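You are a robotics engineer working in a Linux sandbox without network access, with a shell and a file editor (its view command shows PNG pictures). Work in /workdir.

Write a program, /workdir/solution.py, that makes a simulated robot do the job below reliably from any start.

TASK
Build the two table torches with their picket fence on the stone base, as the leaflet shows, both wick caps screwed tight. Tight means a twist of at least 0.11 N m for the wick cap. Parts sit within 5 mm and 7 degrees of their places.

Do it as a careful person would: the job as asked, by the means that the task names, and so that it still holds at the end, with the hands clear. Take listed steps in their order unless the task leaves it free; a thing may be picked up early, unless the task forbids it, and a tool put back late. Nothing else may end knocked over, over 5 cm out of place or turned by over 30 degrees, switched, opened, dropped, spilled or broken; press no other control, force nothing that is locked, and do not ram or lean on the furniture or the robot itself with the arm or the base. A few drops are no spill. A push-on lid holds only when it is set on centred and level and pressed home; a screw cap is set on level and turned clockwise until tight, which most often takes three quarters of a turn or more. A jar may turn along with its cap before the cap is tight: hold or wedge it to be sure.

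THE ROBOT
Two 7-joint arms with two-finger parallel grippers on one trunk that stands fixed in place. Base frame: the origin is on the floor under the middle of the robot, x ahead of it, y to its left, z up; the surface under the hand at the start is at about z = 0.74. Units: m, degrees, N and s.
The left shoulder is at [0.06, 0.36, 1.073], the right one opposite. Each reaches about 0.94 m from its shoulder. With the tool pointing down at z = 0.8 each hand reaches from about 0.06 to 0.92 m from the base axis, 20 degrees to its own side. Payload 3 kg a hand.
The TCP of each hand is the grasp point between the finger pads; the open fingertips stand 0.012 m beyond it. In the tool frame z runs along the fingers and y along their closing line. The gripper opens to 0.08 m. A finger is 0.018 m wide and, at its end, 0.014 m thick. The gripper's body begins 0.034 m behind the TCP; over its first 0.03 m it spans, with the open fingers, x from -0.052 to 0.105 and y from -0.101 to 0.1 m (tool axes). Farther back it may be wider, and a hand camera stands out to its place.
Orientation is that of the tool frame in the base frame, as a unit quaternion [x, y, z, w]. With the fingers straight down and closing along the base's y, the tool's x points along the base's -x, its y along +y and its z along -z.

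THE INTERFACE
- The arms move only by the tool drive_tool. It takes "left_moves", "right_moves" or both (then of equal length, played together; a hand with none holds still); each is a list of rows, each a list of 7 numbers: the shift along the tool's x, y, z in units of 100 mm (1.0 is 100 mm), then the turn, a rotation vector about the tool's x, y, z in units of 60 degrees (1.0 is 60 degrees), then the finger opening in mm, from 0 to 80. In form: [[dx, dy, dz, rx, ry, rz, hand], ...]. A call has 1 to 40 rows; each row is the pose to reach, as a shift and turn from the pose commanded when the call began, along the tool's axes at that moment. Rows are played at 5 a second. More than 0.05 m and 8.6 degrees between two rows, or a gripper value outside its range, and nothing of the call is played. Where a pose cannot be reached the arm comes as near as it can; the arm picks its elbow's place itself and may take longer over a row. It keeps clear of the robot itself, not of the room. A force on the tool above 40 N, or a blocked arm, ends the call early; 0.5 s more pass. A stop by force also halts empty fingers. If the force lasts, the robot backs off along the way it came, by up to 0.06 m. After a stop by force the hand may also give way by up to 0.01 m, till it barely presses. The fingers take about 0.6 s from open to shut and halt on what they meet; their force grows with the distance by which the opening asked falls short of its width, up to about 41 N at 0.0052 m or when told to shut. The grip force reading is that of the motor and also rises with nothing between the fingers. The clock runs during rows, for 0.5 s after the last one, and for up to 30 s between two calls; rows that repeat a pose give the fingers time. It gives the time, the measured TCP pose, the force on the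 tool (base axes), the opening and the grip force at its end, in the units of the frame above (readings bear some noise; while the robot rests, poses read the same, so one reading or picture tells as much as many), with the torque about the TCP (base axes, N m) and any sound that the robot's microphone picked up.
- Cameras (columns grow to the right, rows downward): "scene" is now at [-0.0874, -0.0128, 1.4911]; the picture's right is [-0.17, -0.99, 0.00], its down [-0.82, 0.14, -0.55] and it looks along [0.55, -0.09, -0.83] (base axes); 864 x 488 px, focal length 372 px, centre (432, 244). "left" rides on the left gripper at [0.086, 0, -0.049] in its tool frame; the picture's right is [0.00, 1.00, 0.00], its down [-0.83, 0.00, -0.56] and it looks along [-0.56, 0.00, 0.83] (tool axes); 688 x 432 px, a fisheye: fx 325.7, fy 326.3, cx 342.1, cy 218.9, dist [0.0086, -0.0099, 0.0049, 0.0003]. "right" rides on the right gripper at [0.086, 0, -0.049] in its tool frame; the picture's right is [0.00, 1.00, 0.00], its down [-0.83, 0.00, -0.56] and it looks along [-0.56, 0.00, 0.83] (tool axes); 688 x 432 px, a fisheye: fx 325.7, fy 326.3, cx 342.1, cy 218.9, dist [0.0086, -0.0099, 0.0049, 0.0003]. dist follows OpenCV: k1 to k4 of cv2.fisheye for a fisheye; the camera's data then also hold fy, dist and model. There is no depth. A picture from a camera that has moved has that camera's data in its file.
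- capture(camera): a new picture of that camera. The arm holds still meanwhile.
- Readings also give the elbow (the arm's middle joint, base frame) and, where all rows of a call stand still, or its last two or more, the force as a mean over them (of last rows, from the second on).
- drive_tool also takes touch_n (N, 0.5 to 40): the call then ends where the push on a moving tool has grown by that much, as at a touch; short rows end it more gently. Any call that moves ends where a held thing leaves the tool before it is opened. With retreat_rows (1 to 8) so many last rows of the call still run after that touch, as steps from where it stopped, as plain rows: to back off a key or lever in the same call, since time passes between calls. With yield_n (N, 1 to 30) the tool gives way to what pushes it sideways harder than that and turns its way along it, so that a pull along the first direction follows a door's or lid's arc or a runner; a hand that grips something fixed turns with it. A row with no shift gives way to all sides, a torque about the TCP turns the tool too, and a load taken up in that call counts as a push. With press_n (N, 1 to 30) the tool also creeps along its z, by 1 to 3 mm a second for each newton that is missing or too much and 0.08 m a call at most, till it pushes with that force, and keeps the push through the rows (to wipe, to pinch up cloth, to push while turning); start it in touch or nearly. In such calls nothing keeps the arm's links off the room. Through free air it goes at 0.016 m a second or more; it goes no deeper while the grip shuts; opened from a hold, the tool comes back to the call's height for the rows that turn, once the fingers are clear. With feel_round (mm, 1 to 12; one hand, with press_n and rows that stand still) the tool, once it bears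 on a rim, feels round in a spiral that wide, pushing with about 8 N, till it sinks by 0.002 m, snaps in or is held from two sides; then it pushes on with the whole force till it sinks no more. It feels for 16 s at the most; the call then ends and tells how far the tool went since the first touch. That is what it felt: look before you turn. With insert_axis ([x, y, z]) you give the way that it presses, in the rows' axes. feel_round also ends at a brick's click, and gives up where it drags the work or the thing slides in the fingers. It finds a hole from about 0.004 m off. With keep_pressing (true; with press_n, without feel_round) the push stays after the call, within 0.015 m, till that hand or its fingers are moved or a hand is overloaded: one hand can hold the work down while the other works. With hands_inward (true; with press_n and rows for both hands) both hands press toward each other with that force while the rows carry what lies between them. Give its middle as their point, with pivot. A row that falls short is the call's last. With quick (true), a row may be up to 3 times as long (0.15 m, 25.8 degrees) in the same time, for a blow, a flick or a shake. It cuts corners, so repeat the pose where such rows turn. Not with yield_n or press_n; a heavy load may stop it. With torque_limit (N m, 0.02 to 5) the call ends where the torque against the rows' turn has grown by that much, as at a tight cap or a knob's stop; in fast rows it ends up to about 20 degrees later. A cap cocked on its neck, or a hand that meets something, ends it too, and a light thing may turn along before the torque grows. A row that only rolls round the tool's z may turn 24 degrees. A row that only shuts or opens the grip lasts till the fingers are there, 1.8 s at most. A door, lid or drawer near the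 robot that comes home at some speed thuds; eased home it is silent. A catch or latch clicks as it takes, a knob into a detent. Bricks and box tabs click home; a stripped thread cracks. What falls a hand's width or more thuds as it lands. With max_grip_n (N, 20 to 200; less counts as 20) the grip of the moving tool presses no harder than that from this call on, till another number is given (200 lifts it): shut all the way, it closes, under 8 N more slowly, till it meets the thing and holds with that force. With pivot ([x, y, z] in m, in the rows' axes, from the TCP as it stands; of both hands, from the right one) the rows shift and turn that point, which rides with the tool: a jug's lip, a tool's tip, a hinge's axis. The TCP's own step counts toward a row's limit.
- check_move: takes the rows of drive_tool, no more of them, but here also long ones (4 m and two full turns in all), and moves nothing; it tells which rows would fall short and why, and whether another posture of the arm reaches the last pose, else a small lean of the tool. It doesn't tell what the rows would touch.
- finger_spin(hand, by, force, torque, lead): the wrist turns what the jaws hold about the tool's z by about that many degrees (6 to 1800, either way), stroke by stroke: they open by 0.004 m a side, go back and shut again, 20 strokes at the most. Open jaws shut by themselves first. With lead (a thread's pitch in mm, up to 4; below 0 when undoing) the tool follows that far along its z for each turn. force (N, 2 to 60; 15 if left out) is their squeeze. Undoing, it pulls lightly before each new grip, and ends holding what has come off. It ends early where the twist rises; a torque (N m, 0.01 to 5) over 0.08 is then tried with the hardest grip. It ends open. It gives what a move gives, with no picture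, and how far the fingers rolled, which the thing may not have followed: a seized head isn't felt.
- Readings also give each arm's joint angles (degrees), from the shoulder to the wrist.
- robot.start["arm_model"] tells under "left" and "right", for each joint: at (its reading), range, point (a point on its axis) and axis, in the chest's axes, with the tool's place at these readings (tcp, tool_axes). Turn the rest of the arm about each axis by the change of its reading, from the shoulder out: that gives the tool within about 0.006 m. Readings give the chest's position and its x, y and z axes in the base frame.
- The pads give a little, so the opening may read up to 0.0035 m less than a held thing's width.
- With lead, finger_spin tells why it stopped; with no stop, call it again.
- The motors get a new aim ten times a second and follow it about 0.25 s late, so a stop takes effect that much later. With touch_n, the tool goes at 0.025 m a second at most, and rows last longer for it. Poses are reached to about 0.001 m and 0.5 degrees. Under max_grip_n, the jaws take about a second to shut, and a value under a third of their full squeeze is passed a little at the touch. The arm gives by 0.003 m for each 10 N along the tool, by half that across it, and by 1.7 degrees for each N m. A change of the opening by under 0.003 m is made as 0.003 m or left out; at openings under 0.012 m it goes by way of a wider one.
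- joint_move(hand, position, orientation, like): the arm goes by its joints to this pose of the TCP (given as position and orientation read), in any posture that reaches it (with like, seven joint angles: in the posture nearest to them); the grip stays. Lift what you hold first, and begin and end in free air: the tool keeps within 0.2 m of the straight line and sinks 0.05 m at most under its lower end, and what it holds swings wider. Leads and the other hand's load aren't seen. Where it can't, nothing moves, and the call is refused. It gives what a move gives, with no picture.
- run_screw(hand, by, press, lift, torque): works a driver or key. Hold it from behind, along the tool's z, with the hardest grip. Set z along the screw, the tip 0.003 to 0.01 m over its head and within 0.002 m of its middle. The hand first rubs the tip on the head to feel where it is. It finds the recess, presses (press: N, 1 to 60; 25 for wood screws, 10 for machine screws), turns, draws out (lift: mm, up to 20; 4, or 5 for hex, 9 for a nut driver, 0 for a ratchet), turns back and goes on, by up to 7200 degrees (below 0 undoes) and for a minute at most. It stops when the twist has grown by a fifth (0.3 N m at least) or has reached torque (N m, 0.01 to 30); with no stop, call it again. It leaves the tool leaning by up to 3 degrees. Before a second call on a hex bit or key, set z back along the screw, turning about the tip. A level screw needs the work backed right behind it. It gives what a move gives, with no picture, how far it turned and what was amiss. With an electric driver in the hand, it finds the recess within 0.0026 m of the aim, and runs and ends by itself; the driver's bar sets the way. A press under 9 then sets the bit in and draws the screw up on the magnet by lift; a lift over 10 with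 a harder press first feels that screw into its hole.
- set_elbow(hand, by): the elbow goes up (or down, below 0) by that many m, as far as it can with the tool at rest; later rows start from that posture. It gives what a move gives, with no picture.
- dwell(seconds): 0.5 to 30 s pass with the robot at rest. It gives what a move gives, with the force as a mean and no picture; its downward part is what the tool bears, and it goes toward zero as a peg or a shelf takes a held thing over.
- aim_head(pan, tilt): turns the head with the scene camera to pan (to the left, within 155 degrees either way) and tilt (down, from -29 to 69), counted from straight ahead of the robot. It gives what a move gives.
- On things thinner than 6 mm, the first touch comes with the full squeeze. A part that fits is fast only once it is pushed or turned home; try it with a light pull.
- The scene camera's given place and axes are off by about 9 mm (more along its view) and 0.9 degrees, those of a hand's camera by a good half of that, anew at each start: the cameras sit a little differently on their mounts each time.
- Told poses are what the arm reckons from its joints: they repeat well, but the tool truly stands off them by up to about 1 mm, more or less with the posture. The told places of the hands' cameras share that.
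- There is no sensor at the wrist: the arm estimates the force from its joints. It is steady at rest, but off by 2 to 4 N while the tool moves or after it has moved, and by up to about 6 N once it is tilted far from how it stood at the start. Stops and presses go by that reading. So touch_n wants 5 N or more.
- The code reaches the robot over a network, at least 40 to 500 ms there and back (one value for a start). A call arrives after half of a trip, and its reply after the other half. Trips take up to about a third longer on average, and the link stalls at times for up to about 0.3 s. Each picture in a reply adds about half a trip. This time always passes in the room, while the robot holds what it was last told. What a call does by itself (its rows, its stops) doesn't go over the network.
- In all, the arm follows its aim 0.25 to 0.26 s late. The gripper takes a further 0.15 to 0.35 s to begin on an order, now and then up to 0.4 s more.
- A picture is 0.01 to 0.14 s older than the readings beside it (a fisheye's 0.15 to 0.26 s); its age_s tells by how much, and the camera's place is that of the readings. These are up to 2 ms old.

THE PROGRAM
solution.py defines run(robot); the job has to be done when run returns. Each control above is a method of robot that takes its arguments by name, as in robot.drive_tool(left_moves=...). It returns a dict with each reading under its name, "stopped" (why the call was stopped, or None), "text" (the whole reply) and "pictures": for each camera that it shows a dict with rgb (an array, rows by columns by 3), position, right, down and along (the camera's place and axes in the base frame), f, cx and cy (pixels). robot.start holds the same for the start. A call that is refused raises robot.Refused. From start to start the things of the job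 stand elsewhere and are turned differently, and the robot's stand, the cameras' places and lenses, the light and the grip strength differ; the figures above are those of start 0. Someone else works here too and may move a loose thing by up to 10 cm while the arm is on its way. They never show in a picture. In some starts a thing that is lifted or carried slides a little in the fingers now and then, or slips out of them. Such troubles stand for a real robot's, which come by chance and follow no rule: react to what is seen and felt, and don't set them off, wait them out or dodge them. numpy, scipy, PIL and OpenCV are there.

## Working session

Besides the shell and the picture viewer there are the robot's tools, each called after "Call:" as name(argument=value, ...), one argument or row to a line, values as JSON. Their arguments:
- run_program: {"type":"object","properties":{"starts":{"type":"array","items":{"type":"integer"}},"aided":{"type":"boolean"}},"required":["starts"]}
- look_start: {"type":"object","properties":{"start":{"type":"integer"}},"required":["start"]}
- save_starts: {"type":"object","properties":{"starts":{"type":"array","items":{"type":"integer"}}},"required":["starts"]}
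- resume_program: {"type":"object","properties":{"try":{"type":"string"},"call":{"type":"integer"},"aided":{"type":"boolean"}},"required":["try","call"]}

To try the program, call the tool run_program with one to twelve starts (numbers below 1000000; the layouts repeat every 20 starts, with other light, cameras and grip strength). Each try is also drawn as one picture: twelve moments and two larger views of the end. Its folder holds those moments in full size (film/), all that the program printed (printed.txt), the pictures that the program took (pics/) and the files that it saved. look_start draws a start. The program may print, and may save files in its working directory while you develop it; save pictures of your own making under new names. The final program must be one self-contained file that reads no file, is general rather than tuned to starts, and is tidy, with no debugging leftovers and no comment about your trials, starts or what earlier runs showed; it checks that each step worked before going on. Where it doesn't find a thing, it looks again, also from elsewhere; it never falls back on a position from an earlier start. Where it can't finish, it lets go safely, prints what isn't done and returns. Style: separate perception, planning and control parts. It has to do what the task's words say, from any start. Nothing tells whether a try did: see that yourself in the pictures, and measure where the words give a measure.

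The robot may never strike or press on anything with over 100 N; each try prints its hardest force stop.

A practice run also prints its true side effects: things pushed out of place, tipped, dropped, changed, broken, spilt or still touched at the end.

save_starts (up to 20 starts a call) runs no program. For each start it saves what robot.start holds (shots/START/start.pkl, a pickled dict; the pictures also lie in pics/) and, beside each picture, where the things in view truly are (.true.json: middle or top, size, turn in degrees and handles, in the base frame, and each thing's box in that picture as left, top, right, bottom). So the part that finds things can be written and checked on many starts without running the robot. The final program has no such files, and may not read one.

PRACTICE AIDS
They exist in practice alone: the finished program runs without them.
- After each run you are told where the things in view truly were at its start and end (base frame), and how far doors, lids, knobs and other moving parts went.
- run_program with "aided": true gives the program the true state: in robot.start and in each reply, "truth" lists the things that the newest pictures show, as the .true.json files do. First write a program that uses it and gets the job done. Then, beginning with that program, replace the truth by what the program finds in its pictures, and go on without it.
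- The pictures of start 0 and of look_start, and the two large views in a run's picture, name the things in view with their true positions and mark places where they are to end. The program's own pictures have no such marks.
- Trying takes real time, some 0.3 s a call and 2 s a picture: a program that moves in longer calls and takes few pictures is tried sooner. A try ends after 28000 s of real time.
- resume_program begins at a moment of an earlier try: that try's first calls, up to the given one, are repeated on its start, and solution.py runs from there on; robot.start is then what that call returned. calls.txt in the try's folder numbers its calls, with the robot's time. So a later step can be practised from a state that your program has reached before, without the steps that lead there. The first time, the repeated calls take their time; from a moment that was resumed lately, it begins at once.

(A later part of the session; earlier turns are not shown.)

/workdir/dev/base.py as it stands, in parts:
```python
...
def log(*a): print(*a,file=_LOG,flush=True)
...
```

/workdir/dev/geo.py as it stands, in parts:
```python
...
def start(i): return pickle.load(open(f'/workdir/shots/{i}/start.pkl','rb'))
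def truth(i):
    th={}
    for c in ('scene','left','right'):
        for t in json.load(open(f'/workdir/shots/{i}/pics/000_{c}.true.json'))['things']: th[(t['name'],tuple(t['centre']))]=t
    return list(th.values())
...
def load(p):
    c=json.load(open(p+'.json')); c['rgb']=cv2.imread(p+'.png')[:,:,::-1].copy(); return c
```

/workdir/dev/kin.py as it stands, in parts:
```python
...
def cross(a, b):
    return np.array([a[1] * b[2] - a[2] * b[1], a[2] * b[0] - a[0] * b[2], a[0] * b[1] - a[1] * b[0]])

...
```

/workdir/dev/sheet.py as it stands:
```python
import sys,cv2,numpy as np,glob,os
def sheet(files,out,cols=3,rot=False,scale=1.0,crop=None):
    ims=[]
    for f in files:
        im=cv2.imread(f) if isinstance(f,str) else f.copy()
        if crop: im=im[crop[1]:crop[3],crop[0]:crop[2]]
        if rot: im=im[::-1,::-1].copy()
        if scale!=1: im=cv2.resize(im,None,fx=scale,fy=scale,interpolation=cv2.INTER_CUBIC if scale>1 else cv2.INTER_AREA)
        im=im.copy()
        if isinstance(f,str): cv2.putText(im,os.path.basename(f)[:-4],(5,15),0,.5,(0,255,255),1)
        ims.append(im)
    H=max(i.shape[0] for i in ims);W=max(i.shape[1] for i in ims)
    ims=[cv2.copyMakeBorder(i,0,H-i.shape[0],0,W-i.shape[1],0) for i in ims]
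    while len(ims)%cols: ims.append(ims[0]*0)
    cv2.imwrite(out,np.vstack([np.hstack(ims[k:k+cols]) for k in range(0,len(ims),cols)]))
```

View /workdir/runs/013_start9/film.png

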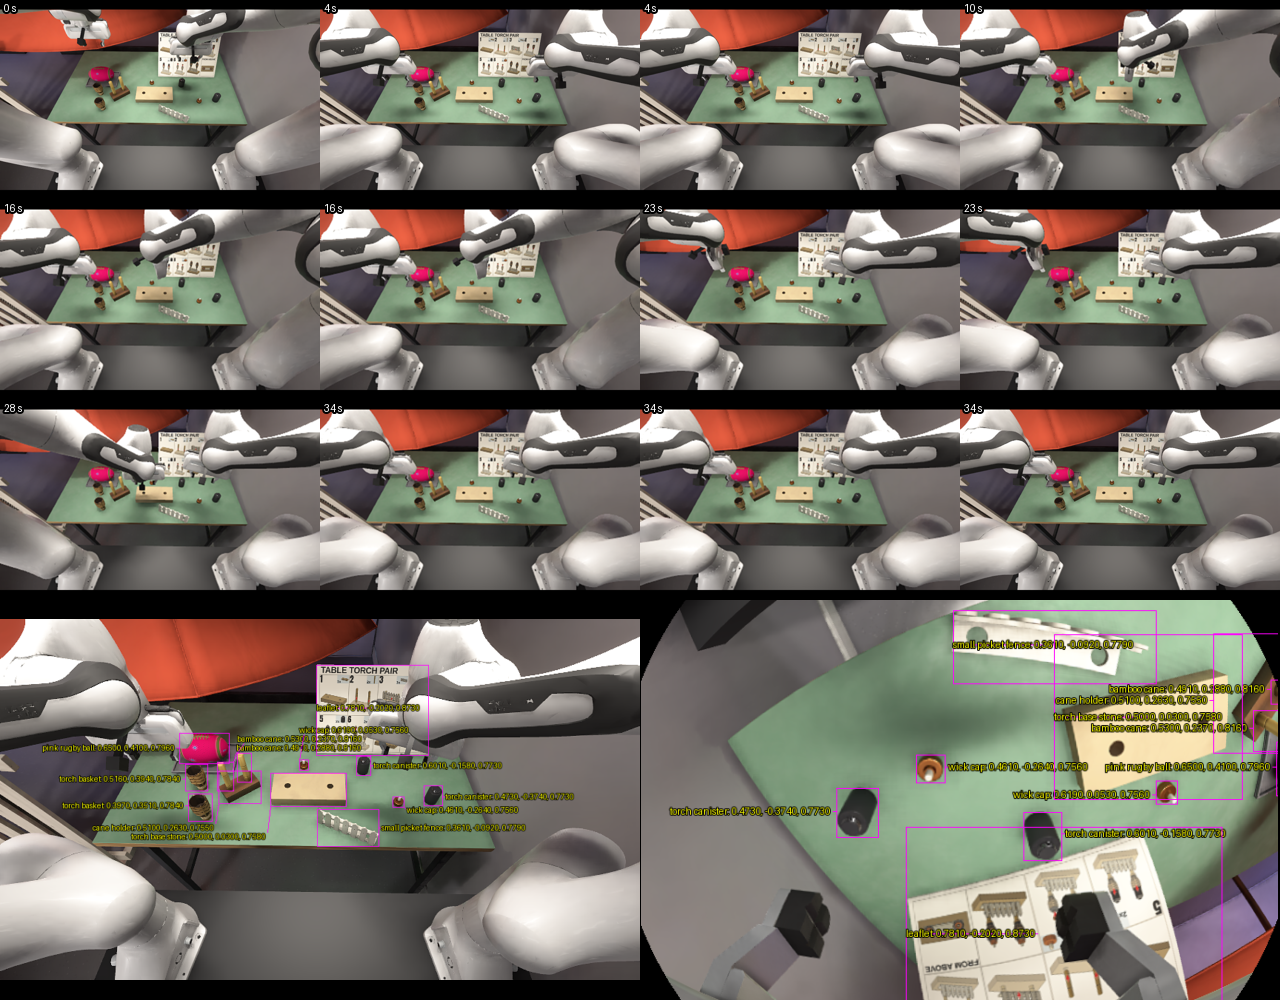

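```bash
cd /workdir
python -c "
import sys,glob; sys.path.insert(0,'dev')
from sheet import *
f=sorted(glob.glob('runs/013_start17/pics/*.png'))[4:]
ims=[cv2.imread(x)[::-1,::-1].copy() for x in f]+[cv2.resize(cv2.imread('runs/013_start17/pics/003_scene.png'),(688,389)),cv2.resize(cv2.imread('runs/013_start18/pics/003_scene.png'),(688,389))]
sheet(ims,'view/a.png',cols=3,scale=0.9)
"; python -c "
import sys; sys.path.insert(0,'dev')
from geo import *
s=start(0)
for h in ('left','right'):
    m=s['arm_model'][h]
    for k in m: print(h,k,np.array(m[k]).round(4).tolist())
print({k:(v if k!='rgb' else 0) for k,v in s['pictures']['left'].items()})
"
```

```text
left at [16.27, -17.25, 8.46, 143.54, 3.11, 53.63, 22.54]
left range [[-164.0, 164.0], [-99.0, 99.0], [-164.0, 164.0], [6.0, 174.0], [-164.0, 164.0], [-33.0, 179.0], [-209.0, 119.0]]
left point [[0.06, 0.36, 0.0], [0.06, 0.36, 0.0], [-0.0299, 0.3862, 0.3018], [0.0415, 0.3528, 0.326], [0.3704, 0.2116, 0.1642], [0.3704, 0.2116, 0.1642], [0.4516, 0.178, 0.0571]]
left axis [[0.0, 0.0, -1.0], [0.2802, 0.96, 0.0], [0.2846, -0.0831, -0.955], [0.412, 0.9102, 0.0436], [-0.7433, 0.308, 0.5939], [0.3828, 0.9238, 0.0], [0.0011, -0.0004, 1.0]]Traceback (most recent call last):
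  File "<string>", line 7, in <module>
    for k in m: print(h,k,np.array(m[k]).round(4).tolist())
                          ~~~~~~~~~~~~~~~~~~~~^^^
numpy._core._exceptions._UFuncOutputCastingError: Cannot cast ufunc 'multiply' output from dtype('float64') to dtype('bool') with casting rule 'same_kind'
```

View /workdir/view/a.png

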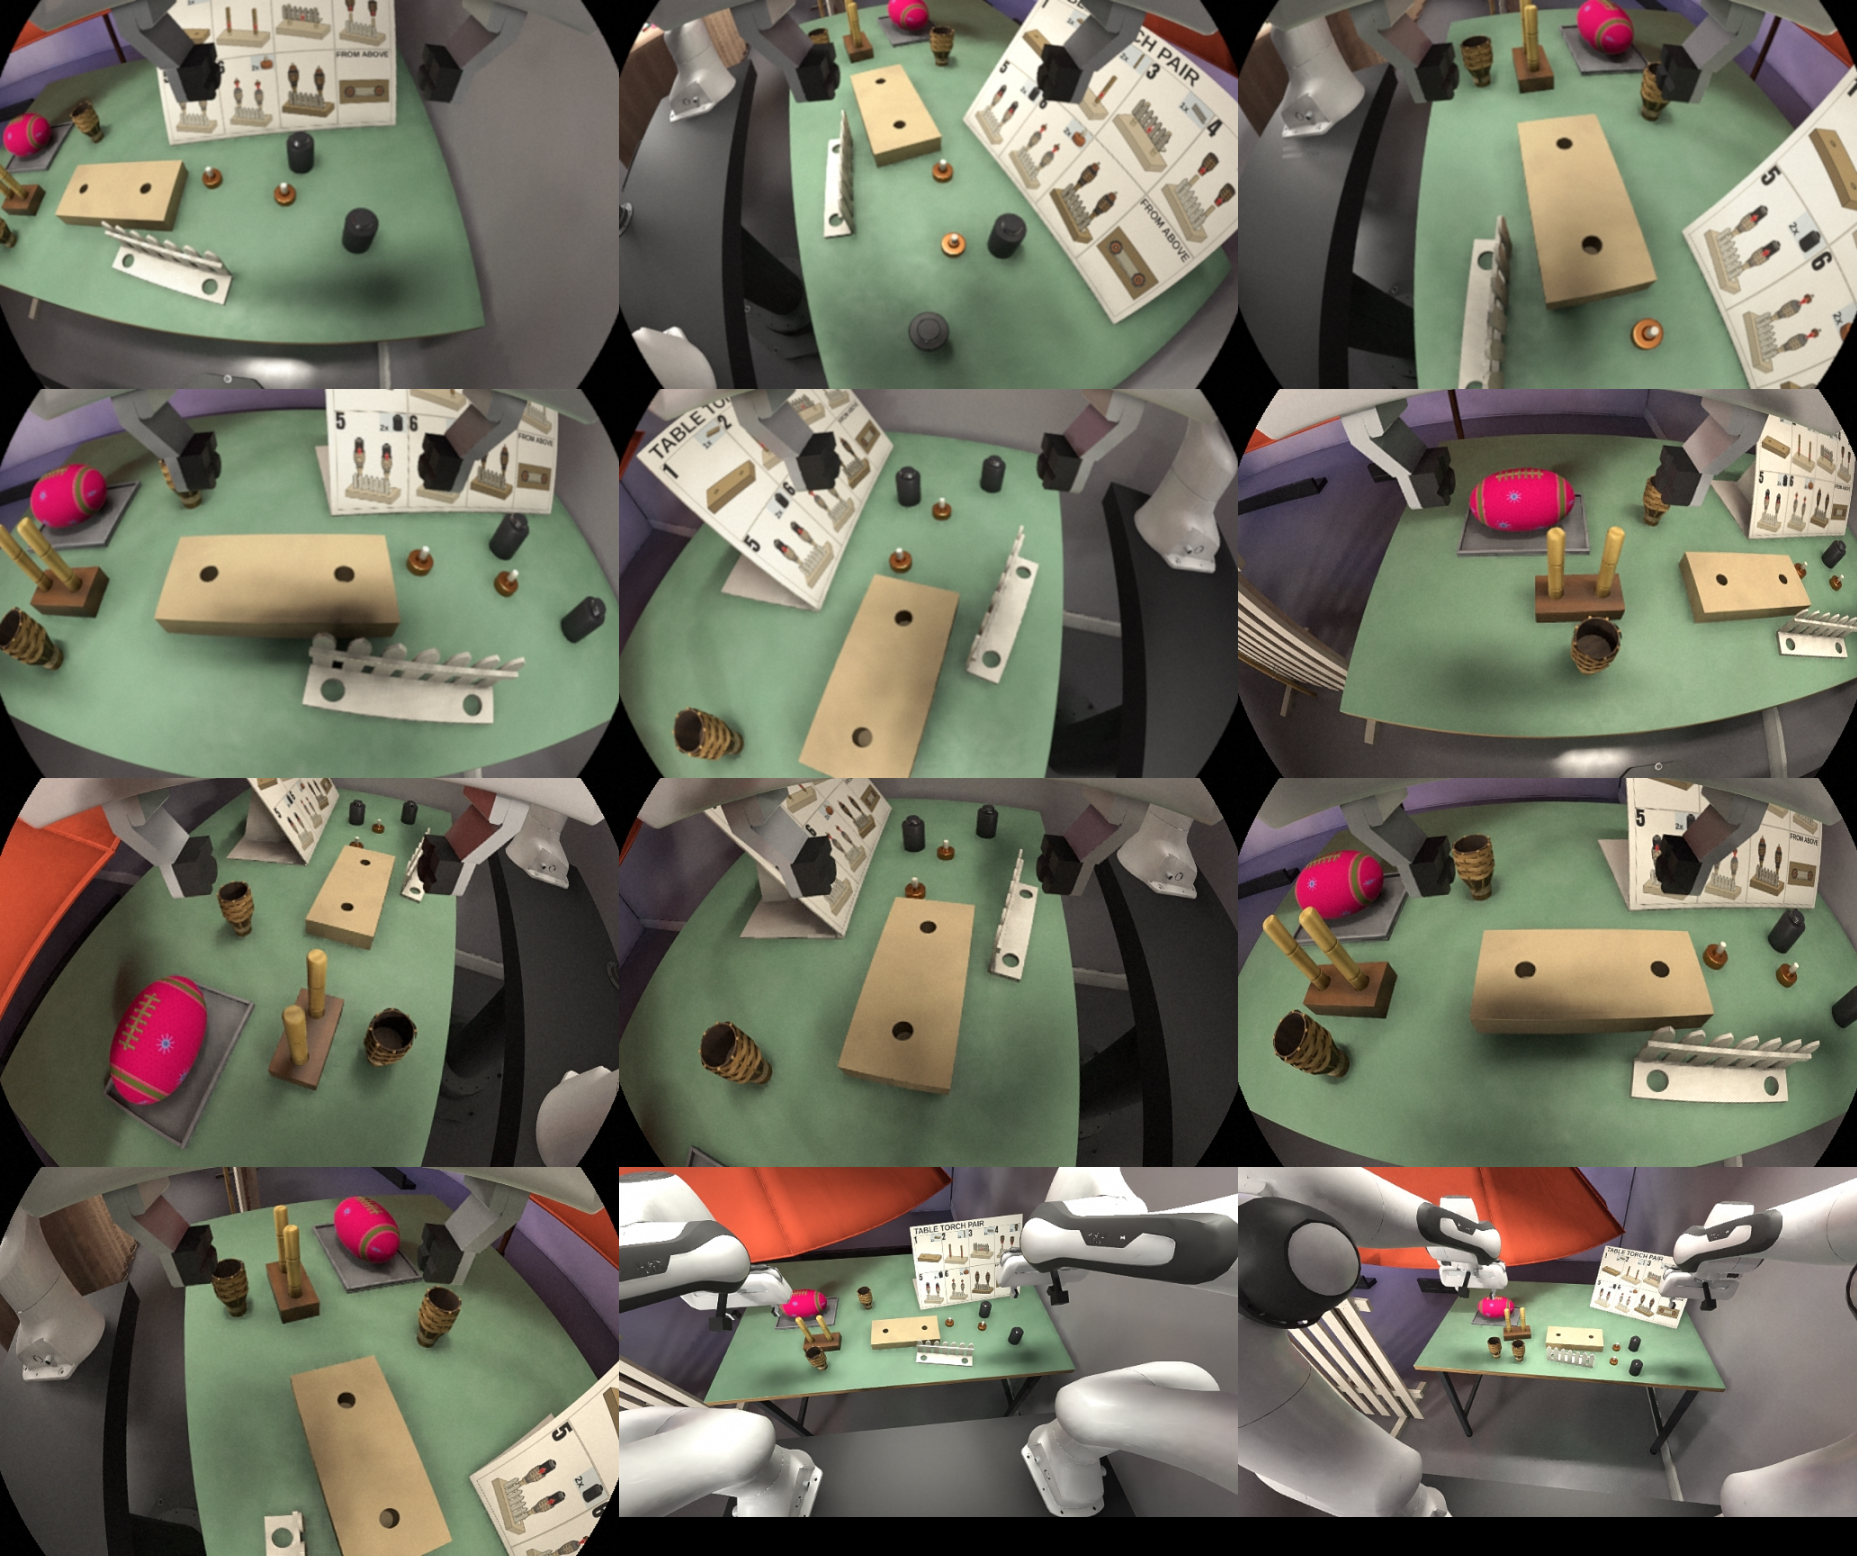

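```bash
cd /workdir; cat > dev/t_pred.py <<'E'
import sys,re; sys.path.insert(0,'dev')
from geo import *
from scipy.spatial.transform import Rotation as Rot
DOWN = np.diag([-1., 1., -1.])
class K:
    def __init__(s,start,h):
        m=start['arm_model'][h]; C=np.array(start['chest axes']).T; o=np.array(start['chest position'])
        s.q0=np.radians(m['at']); s.rng=np.radians(m['range']); s.P=np.array(m['point'])@C.T+o; s.A=np.array(m['axis'])@C.T
        s.t=C@m['tcp']+o; s.R=Rot.from_matrix(C@np.array(m['tool_axes']).T).as_matrix()
    def fk(s,q):
        R=np.eye(3); t=np.zeros(3); P=[];A=[]
        for i in range(7):
            P.append(R@s.P[i]+t); A.append(R@s.A[i]); R=R@Rot.from_rotvec(s.A[i]*(q[i]-s.q0[i])).as_matrix(); t=P[-1]-R@s.P[i]
        return R@s.t+t,R@s.R,np.array(P),np.array(A)
st=start(9); print({k:(v if k not in('point','axis') else 0) for k,v in st['arm_model']['right'].items()})
for run,i in (('013_start9',9),('013_start17',17),('013_start0',0),('012_start10',10)):
    st=start(i); ks={h[0]:K(st,h) for h in ('left','right')}; q={h[0]:np.radians(st[h+'_joint angles']) for h in ('left','right')}
    if run.startswith('012'): q={'l':None,'r':None}
    for l in open(f'runs/{run}/log.txt'):
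        m=re.search(r' ([lr]) p=.* j=(\[.*\]) e=',l)
        if not m: continue
        h=m[1]; q1=np.radians(eval(m[2])); k=ks[h]; 
        if q[h] is not None:
            x=q[h].copy(); p0,R0,_,_=k.fk(x); p1,R1,P1,_=k.fk(q1); rv=Rot.from_matrix(R1@R0.T).as_rotvec()
            for f in list(np.linspace(0,1,40))+[1,1,1]:
                p,R,P,A=k.fk(x); e=np.r_[p0+(p1-p0)*f-p,(Rot.from_rotvec(rv*f)*Rot.from_matrix(R0@R.T)).as_rotvec()]
                J=np.r_[np.cross(A,p-P).T,A.T]; x=x+J.T@np.linalg.solve(J@J.T+1e-6*np.eye(6),e)
            print(run,h,np.degrees(q1).round(),np.degrees(x-q1).round(),'elbow err',(k.fk(x)[2][3]-P1[3]).round(3))
        q[h]=q1
E
python dev/t_pred.py
```

```text
{'at': [19.09, -3.56, 4.7, 129.43, 0.37, 54.13, 23.58], 'range': [[-164.0, 164.0], [-99.0, 99.0], [-164.0, 164.0], [6.0, 174.0], [-164.0, 164.0], [-33.0, 179.0], [-209.0, 119.0]], 'point': 0, 'axis': 0, 'slides': [False, False, False, False, False, False, False], 'tcp': [0.5267, -0.1537, -0.0448], 'tool_axes': [[-1.0, 0.0002, 0.0002], [0.0002, 1.0, 0.0], [-0.0002, 0.0, -1.0]]}
013_start9 l [  1. -46.  -1. 162.  -1.  63.   1.] [ 0. -0. -0. -0. -0.  0.  0.] elbow err [ 0.  0. -0.]
013_start9 r [ 14. -45.  -2. 161.  -2.  63.  13.] [ 0. -0. -0. -0. -0.  0.  0.] elbow err [ 0.    -0.001 -0.   ]
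013_start9 r [ 28. -25. -20. 146. -10.  58. -55.] [ 1. -0. -1. -0. -0.  0.  0.] elbow err [ 0.    -0.001 -0.   ]
013_start9 r [ 41.  -2.  -4. 134.   0.  48. -43.] [ 2. -0. -2. -0. -0.  0.  0.] elbow err [ 0. -0. -0.]
013_start9 r [ 43.   1.   1. 135.   0.  44.  44.] [ 1. -0. -1. -0.  0.  0. -0.] elbow err [-0.  0. -0.]
013_start9 r [ 42.   2.   1. 125.   0.  54. 119.] [ 1. -0. -1. -0.  0.  0. -0.] elbow err [-0.  0.  0.]
013_start9 r [ 39. -31. -14. 154.  -8.  57.  54.] [-1.  0.  1.  0.  0. -0. -0.] elbow err [-0.001  0.002  0.   ]
013_start9 l [ 17. -26. -17. 147.  -9.  58. -65.] [ 0. -0. -0. -0. -0.  0.  0.] elbow err [ 0.     0.001 -0.   ]
013_start9 l [ 31.  -7.   0. 140.   0.  48. -49.] [ 1. -0. -1.  0. -0.  0.  0.] elbow err [ 0.     0.001 -0.   ]
013_start9 l [ 29.  -5.   9. 143.   2.  42.  38.] [ 1.  0. -1.  0. -0. -0.  0.] elbow err [0. 0. 0.]
013_start9 l [ 25.  -5.  13. 132.   1.  53. 113.] [ 0.  0. -0.  0. -0. -0.  0.] elbow err [0. 0. 0.]
013_start9 l [ 22. -48. -21. 161. -16.  66.  13.] [-1.  0.  1.  0.  1. -0. -1.] elbow err [-0.001 -0.006  0.002]
013_start17 l [  8. -46.  -8. 162.  -6.  64.   5.] [ 1. -0. -1. -0. -0.  0.  0.] elbow err [ 0.     0.002 -0.   ]
013_start17 r [  7. -44.   4. 161.   3.  63.   9.] [ 0.  0. -0.  0. -0. -0.  0.] elbow err [ 0.    -0.002  0.   ]
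013_start17 r [ 20. -25. -13. 147.  -6.  57. -58.] [ 0. -0. -0. -0. -0.  0.  0.] elbow err [ 0. -0. -0.]
013_start17 r [ 34.  -2.   3. 134.   0.  48. -43.] [ 0.  0. -0.  0. -0.  0.  0.] elbow err [ 0. -0.  0.]
013_start17 r [ 36.   1.   8. 135.   0.  44.  44.] [ 1. -0. -1.  0.  0. -0. -0.] elbow err [-0.  0.  0.]
013_start17 r [ 36.   2.   8. 124.   0.  54. 119.] [ 1. -0. -1.  0.  0.  0. -0.] elbow err [-0.  0.  0.]
013_start17 r [ 31. -35.  -9. 156.  -6.  58.  42.] [ 2. -0. -1. -0. -1.  0.  1.] elbow err [ 0.002 -0.005 -0.   ]
013_start17 l [ 25. -27. -25. 147. -13.  59. -61.] [ 1. -0. -1. -0. -0.  0.  0.] elbow err [ 0.     0.002 -0.   ]
013_start17 l [ 40.  -7.  -9. 140.  -2.  47. -47.] [ 1. -0. -1. -0. -0.  0.  0.] elbow err [ 0.001  0.001 -0.   ]
013_start17 l [ 38.  -5.   1. 143.   0.  42.  39.] [ 1.  0. -1. -0. -0.  0.  0.] elbow err [0. 0. 0.]
013_start17 l [ 33.  -5.   6. 132.   1.  53. 113.] [ 2.  0. -2.  0. -0. -0.  0.] elbow err [0.    0.001 0.   ]
013_start17 l [ 29. -51. -27. 161. -23.  68.  20.] [-3.  1.  3.  0.  3. -1. -2.] elbow err [-0.003 -0.016  0.006]
013_start0 l [ 12. -58.   0. 168.   0.  70.  12.] [ 0. -0. -0. -0. -0.  0.  0.] elbow err [ 0.     0.001 -0.   ]
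013_start0 r [  3. -59.  -1. 168.  -1.  70.   3.] [ 0. -0. -0. -0. -0.  0.  0.] elbow err [ 0. -0. -0.]
013_start0 r [ 20. -36. -19. 154. -13.  61. -59.] [ 0. -0. -0. -0. -0.  0.  0.] elbow err [ 0.    -0.001 -0.   ]
013_start0 r [ 37. -14.  -2. 147.  -1.  47. -43.] [ 1. -0. -1. -0. -0.  0.  0.] elbow err [ 0.001 -0.001 -0.   ]
013_start0 r [ 32. -10.  12. 148.   3.  42.  41.] [ 1.  0. -1.  0. -0. -0.  0.] elbow err [ 0. -0.  0.]
013_start0 r [ 23. -11.  20. 138.   5.  52. 115.] [ 2.  0. -2.  0. -0. -0.  0.] elbow err [ 0.001 -0.001  0.   ]
013_start0 r [ 22. -61. -19. 168. -17.  73.  17.] [-2.  0.  1.  0.  1. -0. -1.] elbow err [-0.002  0.008  0.002]
013_start0 l [ 27. -36. -20. 154. -13.  61. -53.] [ 1. -0. -1. -0. -0.  0.  0.] elbow err [ 0.     0.002 -0.   ]
013_start0 l [ 44.  -9.  -4. 142.  -1.  47. -39.] [ 1. -0. -1. -0. -0.  0.  0.] elbow err [ 0.001  0.001 -0.   ]
013_start0 l [ 40.  -6.   7. 143.   1.  42.  47.] [ 2.  0. -2.  0. -0. -0.  0.] elbow err [0.001 0.001 0.   ]
013_start0 l [ 18.  -6.  28. 133.   4.  53. 119.] [ 18.   1. -18.   0.  -2.  -0.   2.] elbow err [0.007 0.007 0.   ]
013_start0 l [ 20. -58.  -8. 168.  -8.  70.  18.] [ 1. -0. -1. -0. -0.  0.  0.] elbow err [ 0.001  0.003 -0.   ]
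012_start10 l [  36.  -15.  -30.  149.   52.   51. -120.] [-0.  0.  0. -0.  0.  0. -0.] elbow err [-0.    -0.001  0.   ]
012_start10 l [ 20. -30.  -4. 151.  -2.  58. -72.] [-2.  0.  2.  0.  1. -0. -1.] elbow err [-0.002 -0.005  0.   ]
012_start10 l [ 11. -30.   4. 151.   2.  59. -31.] [-0. -0.  0. -0.  0.  0. -0.] elbow err [-0. -0. -0.]
012_start10 r [ 17.  16.  10. 143.  -7.  22. -57.] [ 0. -0. -0.  0.  0. -0. -0.] elbow err [-0.     0.001  0.   ]
012_start10 r [ 13. -14.  12. 140.   3.  53. -68.] [ 2.  0. -1.  0. -0. -0.  0.] elbow err [ 0.001 -0.002  0.   ]
012_start10 r [  21.   -7.   -4.  143.   63.   48. -118.] [-0.  0.  0. -0.  0.  0. -0.] elbow err [-0.  0.  0.]
012_start10 r [  14.   16.   -8.  139.   97.   89. -154.] [ 1.  0. -1.  0.  0.  0.  0.] elbow err [-0.     0.001 -0.   ]
012_start10 r [  19.   17.   -3.  136.  104.   84. -154.] [ 0.  0. -0.  0.  0.  0.  0.] elbow err [-0.  0. -0.]
012_start10 l [ 20.   6.  20. 114.  -2.  60.  -3.] [ 0. -0. -0.  0.  0. -0. -0.] elbow err [-0. -0.  0.]
012_start10 l [ 22.  11.  21. 111.  -5.  59.   0.] [ 0. -0. -0.  0.  0. -0. -0.] elbow err [-0. -0.  0.]
012_start10 l [ 23.  14.  21. 114.  -6.  54.   1.] [-0.  0.  0. -0. -0.  0.  0.] elbow err [ 0.  0. -0.]
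```

```bash
cd /workdir
mkdir -p src; cat > src/10_head.py <<'E'
"""Builds the two table torches and their picket fence on the stone base.

The steps follow the leaflet: canes into the stone, fence over the canes, baskets on the
canes, canisters into the baskets, wick caps on and tight. Lengths are in m, angles in
degrees. The parts of this file: shapes, perception, planning, control, the job.
"""
from dataclasses import dataclass, field

import cv2
import numpy as np
from scipy.spatial import ConvexHull
from scipy.spatial.transform import Rotation

cv2.setNumThreads(1)

TABLE = 0.74
UP = np.array([0.0, 0.0, 1.0])


def placed(position, yaw=0.0):
    """The upright frame at a position, as a 4 x 4 matrix."""
    frame = np.eye(4)
    frame[:3, :3] = Rotation.from_euler("z", yaw, degrees=True).as_matrix()
    frame[:3, 3] = position
    return frame


def apply(frame, points):
    return np.asarray(points) @ frame[:3, :3].T + frame[:3, 3]


def yaw_of(frame):
    return np.degrees(np.arctan2(frame[1, 0], frame[0, 0]))


def lean_of(frame):
    return np.degrees(np.arccos(np.clip(frame[2, 2], -1, 1)))


def wrapped(angle):
    return (angle + 180) % 360 - 180


def length(vectors):
    return np.linalg.norm(vectors, axis=-1)


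E
cat > src/20_shapes.py <<'E'
# ======================================================================== shapes


def ring(radius, z, x=0.0, y=0.0, count=40):
    turn = np.linspace(0, 2 * np.pi, count, endpoint=False)
    return np.c_[x + radius * np.cos(turn), y + radius * np.sin(turn), np.full(count, z)]


def lathe(*profile):
    """A convex round body from (radius, height) pairs."""
    return np.concatenate([ring(radius, z) for radius, z in profile])


def block(xs, ys, zs):
    return np.array([(x, y, z) for x in xs for y in ys for z in zs], float)


def trace(corners, spacing):
    """Evenly spaced points and their directions along a closed line."""
    steps = np.roll(corners, -1, axis=0) - corners
    sizes = length(steps)
    ends = np.cumsum(sizes)
    at = np.arange(spacing / 2, ends[-1], spacing)
    i = np.searchsorted(ends, at)
    directions = steps[i] / sizes[i, None]
    return corners[i] + directions * (at - ends[i] + sizes[i])[:, None], directions


class Shape:
    """A thing as convex pieces, and further edges that show on it. Its origin is under its foot."""

    def __init__(self, colour, pieces, edges=(), spacing=0.002):
        self.colour, self.pieces, self.edges, self.spacing = colour, pieces, list(edges), spacing
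        self.faces = [np.unique(ConvexHull(piece).equations.round(7), axis=0) for piece in pieces]
        self.corners = np.concatenate(pieces)
        self.height = self.corners[:, 2].max()

    def distance(self, points):
        """About how far the points are outside the thing; below 0 inside."""
        return np.min([(points @ f[:, :3].T + f[:, 3]).max(axis=1) for f in self.faces], axis=0)

    def hides(self, eye, points, skin=0.0004):
        """Which of the points lie behind the thing as seen from the eye."""
        hidden = np.zeros(len(points), bool)
        for faces in self.faces:
            rate = (points - eye) @ faces[:, :3].T
            reach = -(faces[:, :3] @ eye + faces[:, 3] + skin) / np.where(rate == 0, 1e-12, rate)
            enters = np.where(rate < 0, reach, 0).max(axis=1)
            leaves = np.where(rate >= 0, reach, 1).min(axis=1)
            hidden |= enters < np.minimum(leaves, 1)
        return hidden

    def outline(self, eye):
        """Points and directions of the edges that can be seen from the eye."""
        along = self.corners.mean(axis=0) - eye
        axes = np.linalg.svd(along[None])[2]
        lines = list(self.edges)
        for piece in self.pieces:
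            seen = (piece - eye) @ axes.T
            flat = (seen[:, 1:] / seen[:, :1]).astype(np.float32)
            lines.append(piece[cv2.convexHull(flat, returnPoints=False)[:, 0]])
        traces = [trace(line, self.spacing) for line in lines]
        points, directions = (np.concatenate(part) for part in zip(*traces))
        shown = ~self.hides(eye, points)
        return points[shown], directions[shown]


HOLE_Y = 0.07
STONE_TOP = 0.036
STONE = Shape(
    "sand", [block((-0.055, 0.055), (-0.12, 0.12), (0, STONE_TOP))],
    [block((-0.055, 0.055), (-0.12, 0.12), (STONE_TOP,))[[0, 1, 3, 2]]]
    + [ring(0.0106, STONE_TOP, y=y) for y in (-HOLE_Y, HOLE_Y)], spacing=0.003)


E
cat > src/30_view.py <<'E'
# ======================================================================== perception


class View:
    """One picture, with the place and lens of its camera."""

    def __init__(self, picture, tool=None):
        self.rgb = np.ascontiguousarray(picture["rgb"], np.uint8)
        self.told = np.eye(4)
        self.told[:3, :3] = np.array([picture["right"], picture["down"], picture["along"]]).T
        self.told[:3, 3] = picture["position"]
        self.focal = np.array([picture["f"], picture.get("fy", picture["f"])])
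        self.centre = np.array([picture["cx"], picture["cy"]])
        self.fisheye = picture.get("dist")
        self.tool = tool
        self.correct(np.zeros(6))

    def correct(self, mount):
        """Takes the camera to sit on its mount by this shift and turn (rad) otherwise than told."""
        self.frame = self.told @ nudge(mount)
        self.eye = self.frame[:3, 3]

    def project(self, points):
        """Pixels of points in the base frame; far outside the picture for points behind it."""
        seen = (points - self.eye.astype(points.dtype)) @ self.frame[:3, :3].astype(points.dtype)
        across, depth = seen[..., :2], seen[..., 2]
        if self.fisheye is None:
            scale = 1 / np.maximum(depth, 1e-4)
        else:
            radius = np.hypot(across[..., 0], across[..., 1]) + 1e-9
            angle = np.arctan2(radius, depth)
            scale = angle * np.polyval([*self.fisheye[::-1], 1], np.minimum(angle**2, 2)) / radius
        return (across * scale[..., None] * self.focal + self.centre).astype(points.dtype)

    def shows(self, pixels, border=2):
        size = np.array(self.rgb.shape[1::-1])
        inside = ((pixels >= border) & (pixels < size - 1 - border)).all(axis=-1)
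        if self.fisheye is not None:
            inside &= length((pixels - self.centre) / self.focal) < 1.05
        return inside

    def edge_strength(self, pixels, normals, reach):
        """How sharply the colour changes at each half pixel along the normals."""
        steps = np.arange(-2 * reach - 2, 2 * reach + 3) / 2
        spots = pixels[:, None] + steps[:, None] * normals[:, None]
        along = normals[:, None, ::-1] * [1, -1]
        image = cv2.GaussianBlur(self.rgb.astype(np.float32), (0, 0), 0.6)
        colour = sum(sample(image, spots + k * along) for k in (-1, 0, 1)) / 3
        change = length(colour[:, 4:] - colour[:, :-4])
        level = length(colour[:, 4:] + colour[:, :-4]) / 2
        return change / np.sqrt(level + 30) * self.shows(spots[:, 2:-2])


def sample(image, pixels):
    return cv2.remap(image, pixels.astype(np.float32), None, cv2.INTER_LINEAR)


def nudge(change):
    """The frame for a small shift and turn (rad)."""
    frame = np.eye(4)
    frame[:3, :3] = Rotation.from_rotvec(change[3:]).as_matrix()
    frame[:3, 3] = change[:3]
    return frame


E
cat > src/35_fit.py <<'E'
@dataclass
class Fit:
    frame: np.ndarray
    support: float
    mount: np.ndarray


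def edge_rows(shape, frame, view, hiders):
    """The shape's outline in a view: pixels, normals, and how far they move along the normals
    as the thing (6 columns) or the camera (6 more) is nudged."""
    points, directions = shape.outline(apply(np.linalg.inv(frame), view.eye))
    world = apply(frame, points)
    pixels = view.project(world)
    tangents = view.project(apply(frame, points + 1e-4 * directions)) - pixels
    keep = view.shows(pixels) & (length(tangents) > 0.02 / length(world - view.eye))
    for other, place in hiders:
        back = np.linalg.inv(place)
        keep &= ~other.hides(apply(back, view.eye), apply(back, world), skin=-0.001)
    world, pixels, tangents = world[keep], pixels[keep], tangents[keep]
    normals = tangents[:, ::-1] * [1, -1] / length(tangents)[:, None]
    slope = np.stack([((view.project(world + 1e-5 * axis) - pixels) * normals).sum(axis=1) / 1e-5
                      for axis in np.eye(3)], axis=1)
    columns = [np.c_[slope @ f[:3, :3], np.cross(world - f[:3, 3], slope) @ f[:3, :3]]
               for f in (frame, view.frame)]
    return pixels, normals, np.c_[columns[0], -columns[1]]


def vote(strength, slopes, slack):
    """Of many trial nudges, the one that lays the outline on the most edges."""
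    reach = strength.shape[1] // 2
    score = cv2.GaussianBlur(np.minimum(strength, 2.5), (0, 1), 2.0)
    rows = np.arange(len(score))
    random = np.random.default_rng(0)
    best = np.zeros(len(slack))
    for spread in (1.0, 0.4, 0.15):
        trials = best + random.normal(size=(500, len(slack))) * slack * spread
        trials[0] = best
        moves = np.clip(np.rint(2 * trials @ slopes.T).astype(int), -reach, reach) + reach
        unlikely = 0.01 * ((trials / np.maximum(slack, 1e-9)) ** 2).sum(axis=1)
        best = trials[(score[rows, moves].mean(axis=1) - unlikely).argmax()]
    return best


def nearest_edges(strength, spread):
    """For each row the offset in pixels of the strong edge near its middle, and its strength."""
    offsets = (np.arange(strength.shape[1]) - strength.shape[1] // 2) / 2
    left, middle, right = strength[:, :-2], strength[:, 1:-1], strength[:, 2:]
    peaks = np.where((middle >= left) & (middle > right), middle, 0)
    rows = np.arange(len(peaks))
    i = (peaks * np.exp(-0.5 * (offsets[1:-1] / spread) ** 2)).argmax(axis=1)
    left, middle, right = left[rows, i], middle[rows, i], right[rows, i]
    between = (right - left) / np.maximum(2 * (2 * middle - left - right), 1e-6)
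    return offsets[1:-1][i] + np.clip(between, -0.5, 0.5) / 2, peaks[rows, i]


def fit_outline(shape, frame, views, slack, hiders=(), in_hand=False, mount_slack=(0,) * 6):
    """Moves the shape from a guessed frame until its outline lies on the edges in the views.

    slack tells how far off the guess may be: shifts along and turns about the shape's own axes.
    With in_hand the frame counts from the tool. With mount_slack the camera is fitted too.
    """
    slack = np.r_[slack, mount_slack] * np.tile([1, 1, 1, *[np.pi / 180] * 3], 2)
    change, support = np.zeros(12), 0.0
    for spread in (None, 2.5, 1.5, 1.0, 1.0):
        now = frame @ nudge(change[:6])
        rows = []
        for view in views:
            if any(mount_slack):
                view.correct(change[6:])
            rows.append(edge_rows(shape, view.tool @ now if in_hand else now, view, hiders))
        slopes = np.concatenate([row[2] for row in rows])
        if len(slopes) < 20:
            return Fit(frame, 0.0, np.zeros(6))
        reach = 6 if spread else int(np.clip(3 * length(slopes * slack).max(), 6, 60))
        strength = np.concatenate([view.edge_strength(*row[:2], reach)
                                   for view, row in zip(views, rows) if len(row[0])])
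        if spread is None:
            change = vote(strength, slopes, slack)
            continue
        offsets, peaks = nearest_edges(strength, 1.5 * spread)
        step, scaled = np.zeros(12), slopes * slack
        for _ in range(5):
            misses = offsets - slopes @ step
            weights = np.minimum(peaks, 1.5) / (1 + (1.5 * misses / spread) ** 2) ** 2 / 6
            pull = scaled.T @ (weights * offsets) - change / np.maximum(slack, 1e-9)
            step = slack * np.linalg.solve(scaled.T * weights @ scaled + np.eye(12), pull)
        change = change + step
        support = np.mean((np.abs(misses) < 1.2) & (peaks > 0.5))
    return Fit(frame @ nudge(change[:6]), support, change[6:])


E
cat > dev/lib.py <<'E'
import glob,json,os,sys,time,pickle
for _f in sorted(glob.glob('/workdir/src/*.py')): exec(compile(open(_f).read(),_f,'exec'))
np.set_printoptions(precision=4, suppress=True, linewidth=200)
from sheet import sheet
def pic(p):
    c=json.load(open(p[:-4]+'.json')); c['rgb']=cv2.imread(p)[:,:,::-1].copy(); return c
CAM=np.eye(4); CAM[:3,:3]=np.array([[0,1,0],[-.8276,0,-.5613],[-.5613,0,.8276]]).T; CAM[:3,3]=[.086,0,-.049]
def vload(p):
    v=View(pic(p)); v.name=p
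    if 'scene' not in p: v.tool=v.told@np.linalg.inv(CAM)
    return v
def draw(view,items,scale=1,crop=None,hiders=()):
    im=cv2.resize(view.rgb[:,:,::-1],None,fx=scale,fy=scale,interpolation=cv2.INTER_CUBIC); allp=[]
    for k,(shape,frame) in enumerate(items):
        px,_,_=edge_rows(shape,frame,view,hiders); px=(px+.5)*scale-.5; allp.append(px)
        for x,y in px: cv2.circle(im,(int(x*16),int(y*16)),14 if scale>1 else 8,[(255,0,255),(255,255,0),(0,0,255)][k%3],-1,cv2.LINE_AA,4)
    if crop:
        P=np.concatenate(allp)
        if len(P)==0: P=np.zeros((1,2))
        c=((P.min(0)+P.max(0))/2).astype(int); im=cv2.getRectSubPix(im,crop,(float(c[0]),float(c[1])))
    return im[::-1,::-1].copy() if view.fisheye is not None else im
def things(run): 
    T={}
    for t in json.load(open(run+'/truth.json')): T.setdefault(t['name'].split()[-1],[]).append(t)
    return T
def hand_views(run,h): return [vload(p) for p in sorted(glob.glob(f'{run}/pics/*_{h}.png')) if '/000_' not in p]
E
cat > dev/t_cal.py <<'E'
from lib import *
for run in sorted(glob.glob('/workdir/runs/013_*')):
    if not os.path.exists(run+'/truth.json'): continue
    T=things(run); c=np.array(T['stone'][0]['centre']); F=placed([c[0],c[1],TABLE])
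    for h in ('left','right'):
        V=hand_views(run,h); t=time.time()
        g=F@nudge([.002,-.002,0,0,0,.005])
        f=fit_outline(STONE,g,V,(.004,.004,.0005,.05,.05,1),mount_slack=(.004,.004,.005,.4,.4,.4)); t=time.time()-t
        for v in V: v.correct(f.mount)
        per=[(fit_outline(STONE,f.frame,[v],(.002,.002,0,0,0,.3)).frame[:2,3]-f.frame[:2,3])*1000 for v in V]
        print(run[-7:],h[0],'sup %.2f'%f.support,'err',((f.frame[:3,3]-F[:3,3])*1000).round(1),'yaw %.2f'%yaw_of(f.frame),'mount',(f.mount[:3]*1000).round(1),np.degrees(f.mount[3:]).round(2),'per',np.round(per,1).tolist(),'%.1fs'%t)
sheet([draw(v,[(STONE,f.frame)],3,(900,700)) for v in V[1:]],'/workdir/view/a.png',cols=2)
E
cd dev; python t_cal.py
```

```text
_start0 l sup 0.96 err [ 0.4 -0.4 -0.1] yaw 0.09 mount [-1.   3.4 -9.4] [ 0.06  0.29 -0.25] per [[-0.1, -0.5], [0.2, 0.3], [0.0, -0.8], [-0.3, 0.4], [0.1, 0.0]] 0.3s
_start0 r sup 0.91 err [ 0.6  0.6 -0. ] yaw 0.39 mount [-0.9 -0.9 -6.1] [0.53 0.36 0.01] per [[-0.5, 2.3], [0.7, 0.4], [0.0, 0.2], [-0.2, 0.0], [0.1, -0.3]] 0.3s
start17 l sup 0.96 err [-0.3 -0.3 -0.1] yaw 0.01 mount [ 1.9  4.  -6.7] [-0.39  0.66  0.45] per [[-0.1, -0.5], [0.2, 0.3], [-0.0, 0.1], [0.0, -0.0], [-0.0, 0.1]] 0.3s
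start17 r sup 0.92 err [-2.2  1.3 -0. ] yaw -0.03 mount [ 3.6 -2.4 -7.6] [-0.35  0.39  0.03] per [[-0.0, 0.2], [0.1, -0.7], [0.0, -0.2], [0.1, 0.2], [-0.1, -0.3]] 0.2s
start18 l sup 0.96 err [-0.1 -0.6 -0.1] yaw -0.03 mount [ 0.2  2.1 -4.3] [ 0.3  -0.34  0.21] per [[0.1, 0.1], [-0.1, 0.4], [-0.0, -0.3], [0.1, 0.7], [0.0, -0.3]] 0.2s
start18 r sup 0.95 err [ 0.9 -0.4 -0.1] yaw 0.26 mount [-2.6  2.8 -1.7] [-0.61  0.36  0.12] per [[-0.4, 1.7], [0.4, -0.0], [-0.1, 0.6], [-0.1, -0.3], [0.1, 0.1]] 0.2s
_start4 l sup 0.92 err [-0.8 -1.3 -0. ] yaw 0.10 mount [-5.  -3.1 -6. ] [0.62 0.59 0.11] per [[0.2, 0.1], [-0.7, -0.3], [0.0, 0.0], [-0.0, 0.0], [-0.1, -0.1]] 0.2s
_start4 r sup 0.92 err [-2.5  0.7  0. ] yaw 0.10 mount [-2.8  0.2  4. ] [-0.07  0.61 -0.46] per [[-0.2, 2.2], [0.5, -0.1], [-0.0, 0.2], [-0.2, 0.1], [0.0, -0.2]] 0.2s
_start5 l sup 0.91 err [ 1.3 -0.4 -0. ] yaw -0.11 mount [ 1.6 -0.2 -0.3] [ 0.1  -0.73  0.21] per [[-0.1, -0.4], [0.4, 0.0], [-0.0, -2.1], [-0.8, 0.0], [0.0, 0.3]] 0.2s
_start5 r sup 0.89 err [-0.8  1.9 -0.1] yaw -0.27 mount [  1.1   2.8 -12.6] [-0.05 -0.19  0.03] per [[-0.2, 0.9], [0.2, -0.2], [0.1, 0.9], [-1.2, 0.0], [0.1, -0.8]] 0.2s
_start7 l sup 0.96 err [ 0.2 -0.5 -0.1] yaw -0.20 mount [ 2.1 -0.8 -7.3] [ 0.16 -0.66  0.51] per [[-0.2, -0.3], [0.4, 0.2], [-0.1, 0.0], [0.2, 0.1], [-0.0, -0.2]] 0.2s
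_start7 r sup 0.94 err [-1.   1.3  0. ] yaw 0.15 mount [-0.4 -3.6 -3.5] [-0.33 -0.14 -0.18] per [[-0.2, 0.5], [0.3, -0.4], [-0.1, -0.1], [0.1, 0.1], [-0.0, -0.0]] 0.3s
_start9 l sup 0.94 err [ 0.5 -1.6  0. ] yaw -0.14 mount [-0.   2.3  3.2] [0.09 0.31 0.23] per [[-0.0, -0.5], [0.2, 1.0], [0.0, -0.3], [-0.1, -0.1], [0.0, 0.2]] 0.3s
_start9 r sup 0.94 err [2.1 0.4 0. ] yaw 0.26 mount [4.9 2.2 5.2] [-0.12  0.41 -0.04] per [[-0.4, 0.9], [0.5, 0.2], [-0.2, -0.2], [0.2, 0.1], [-0.1, 0.0]] 0.3s
```

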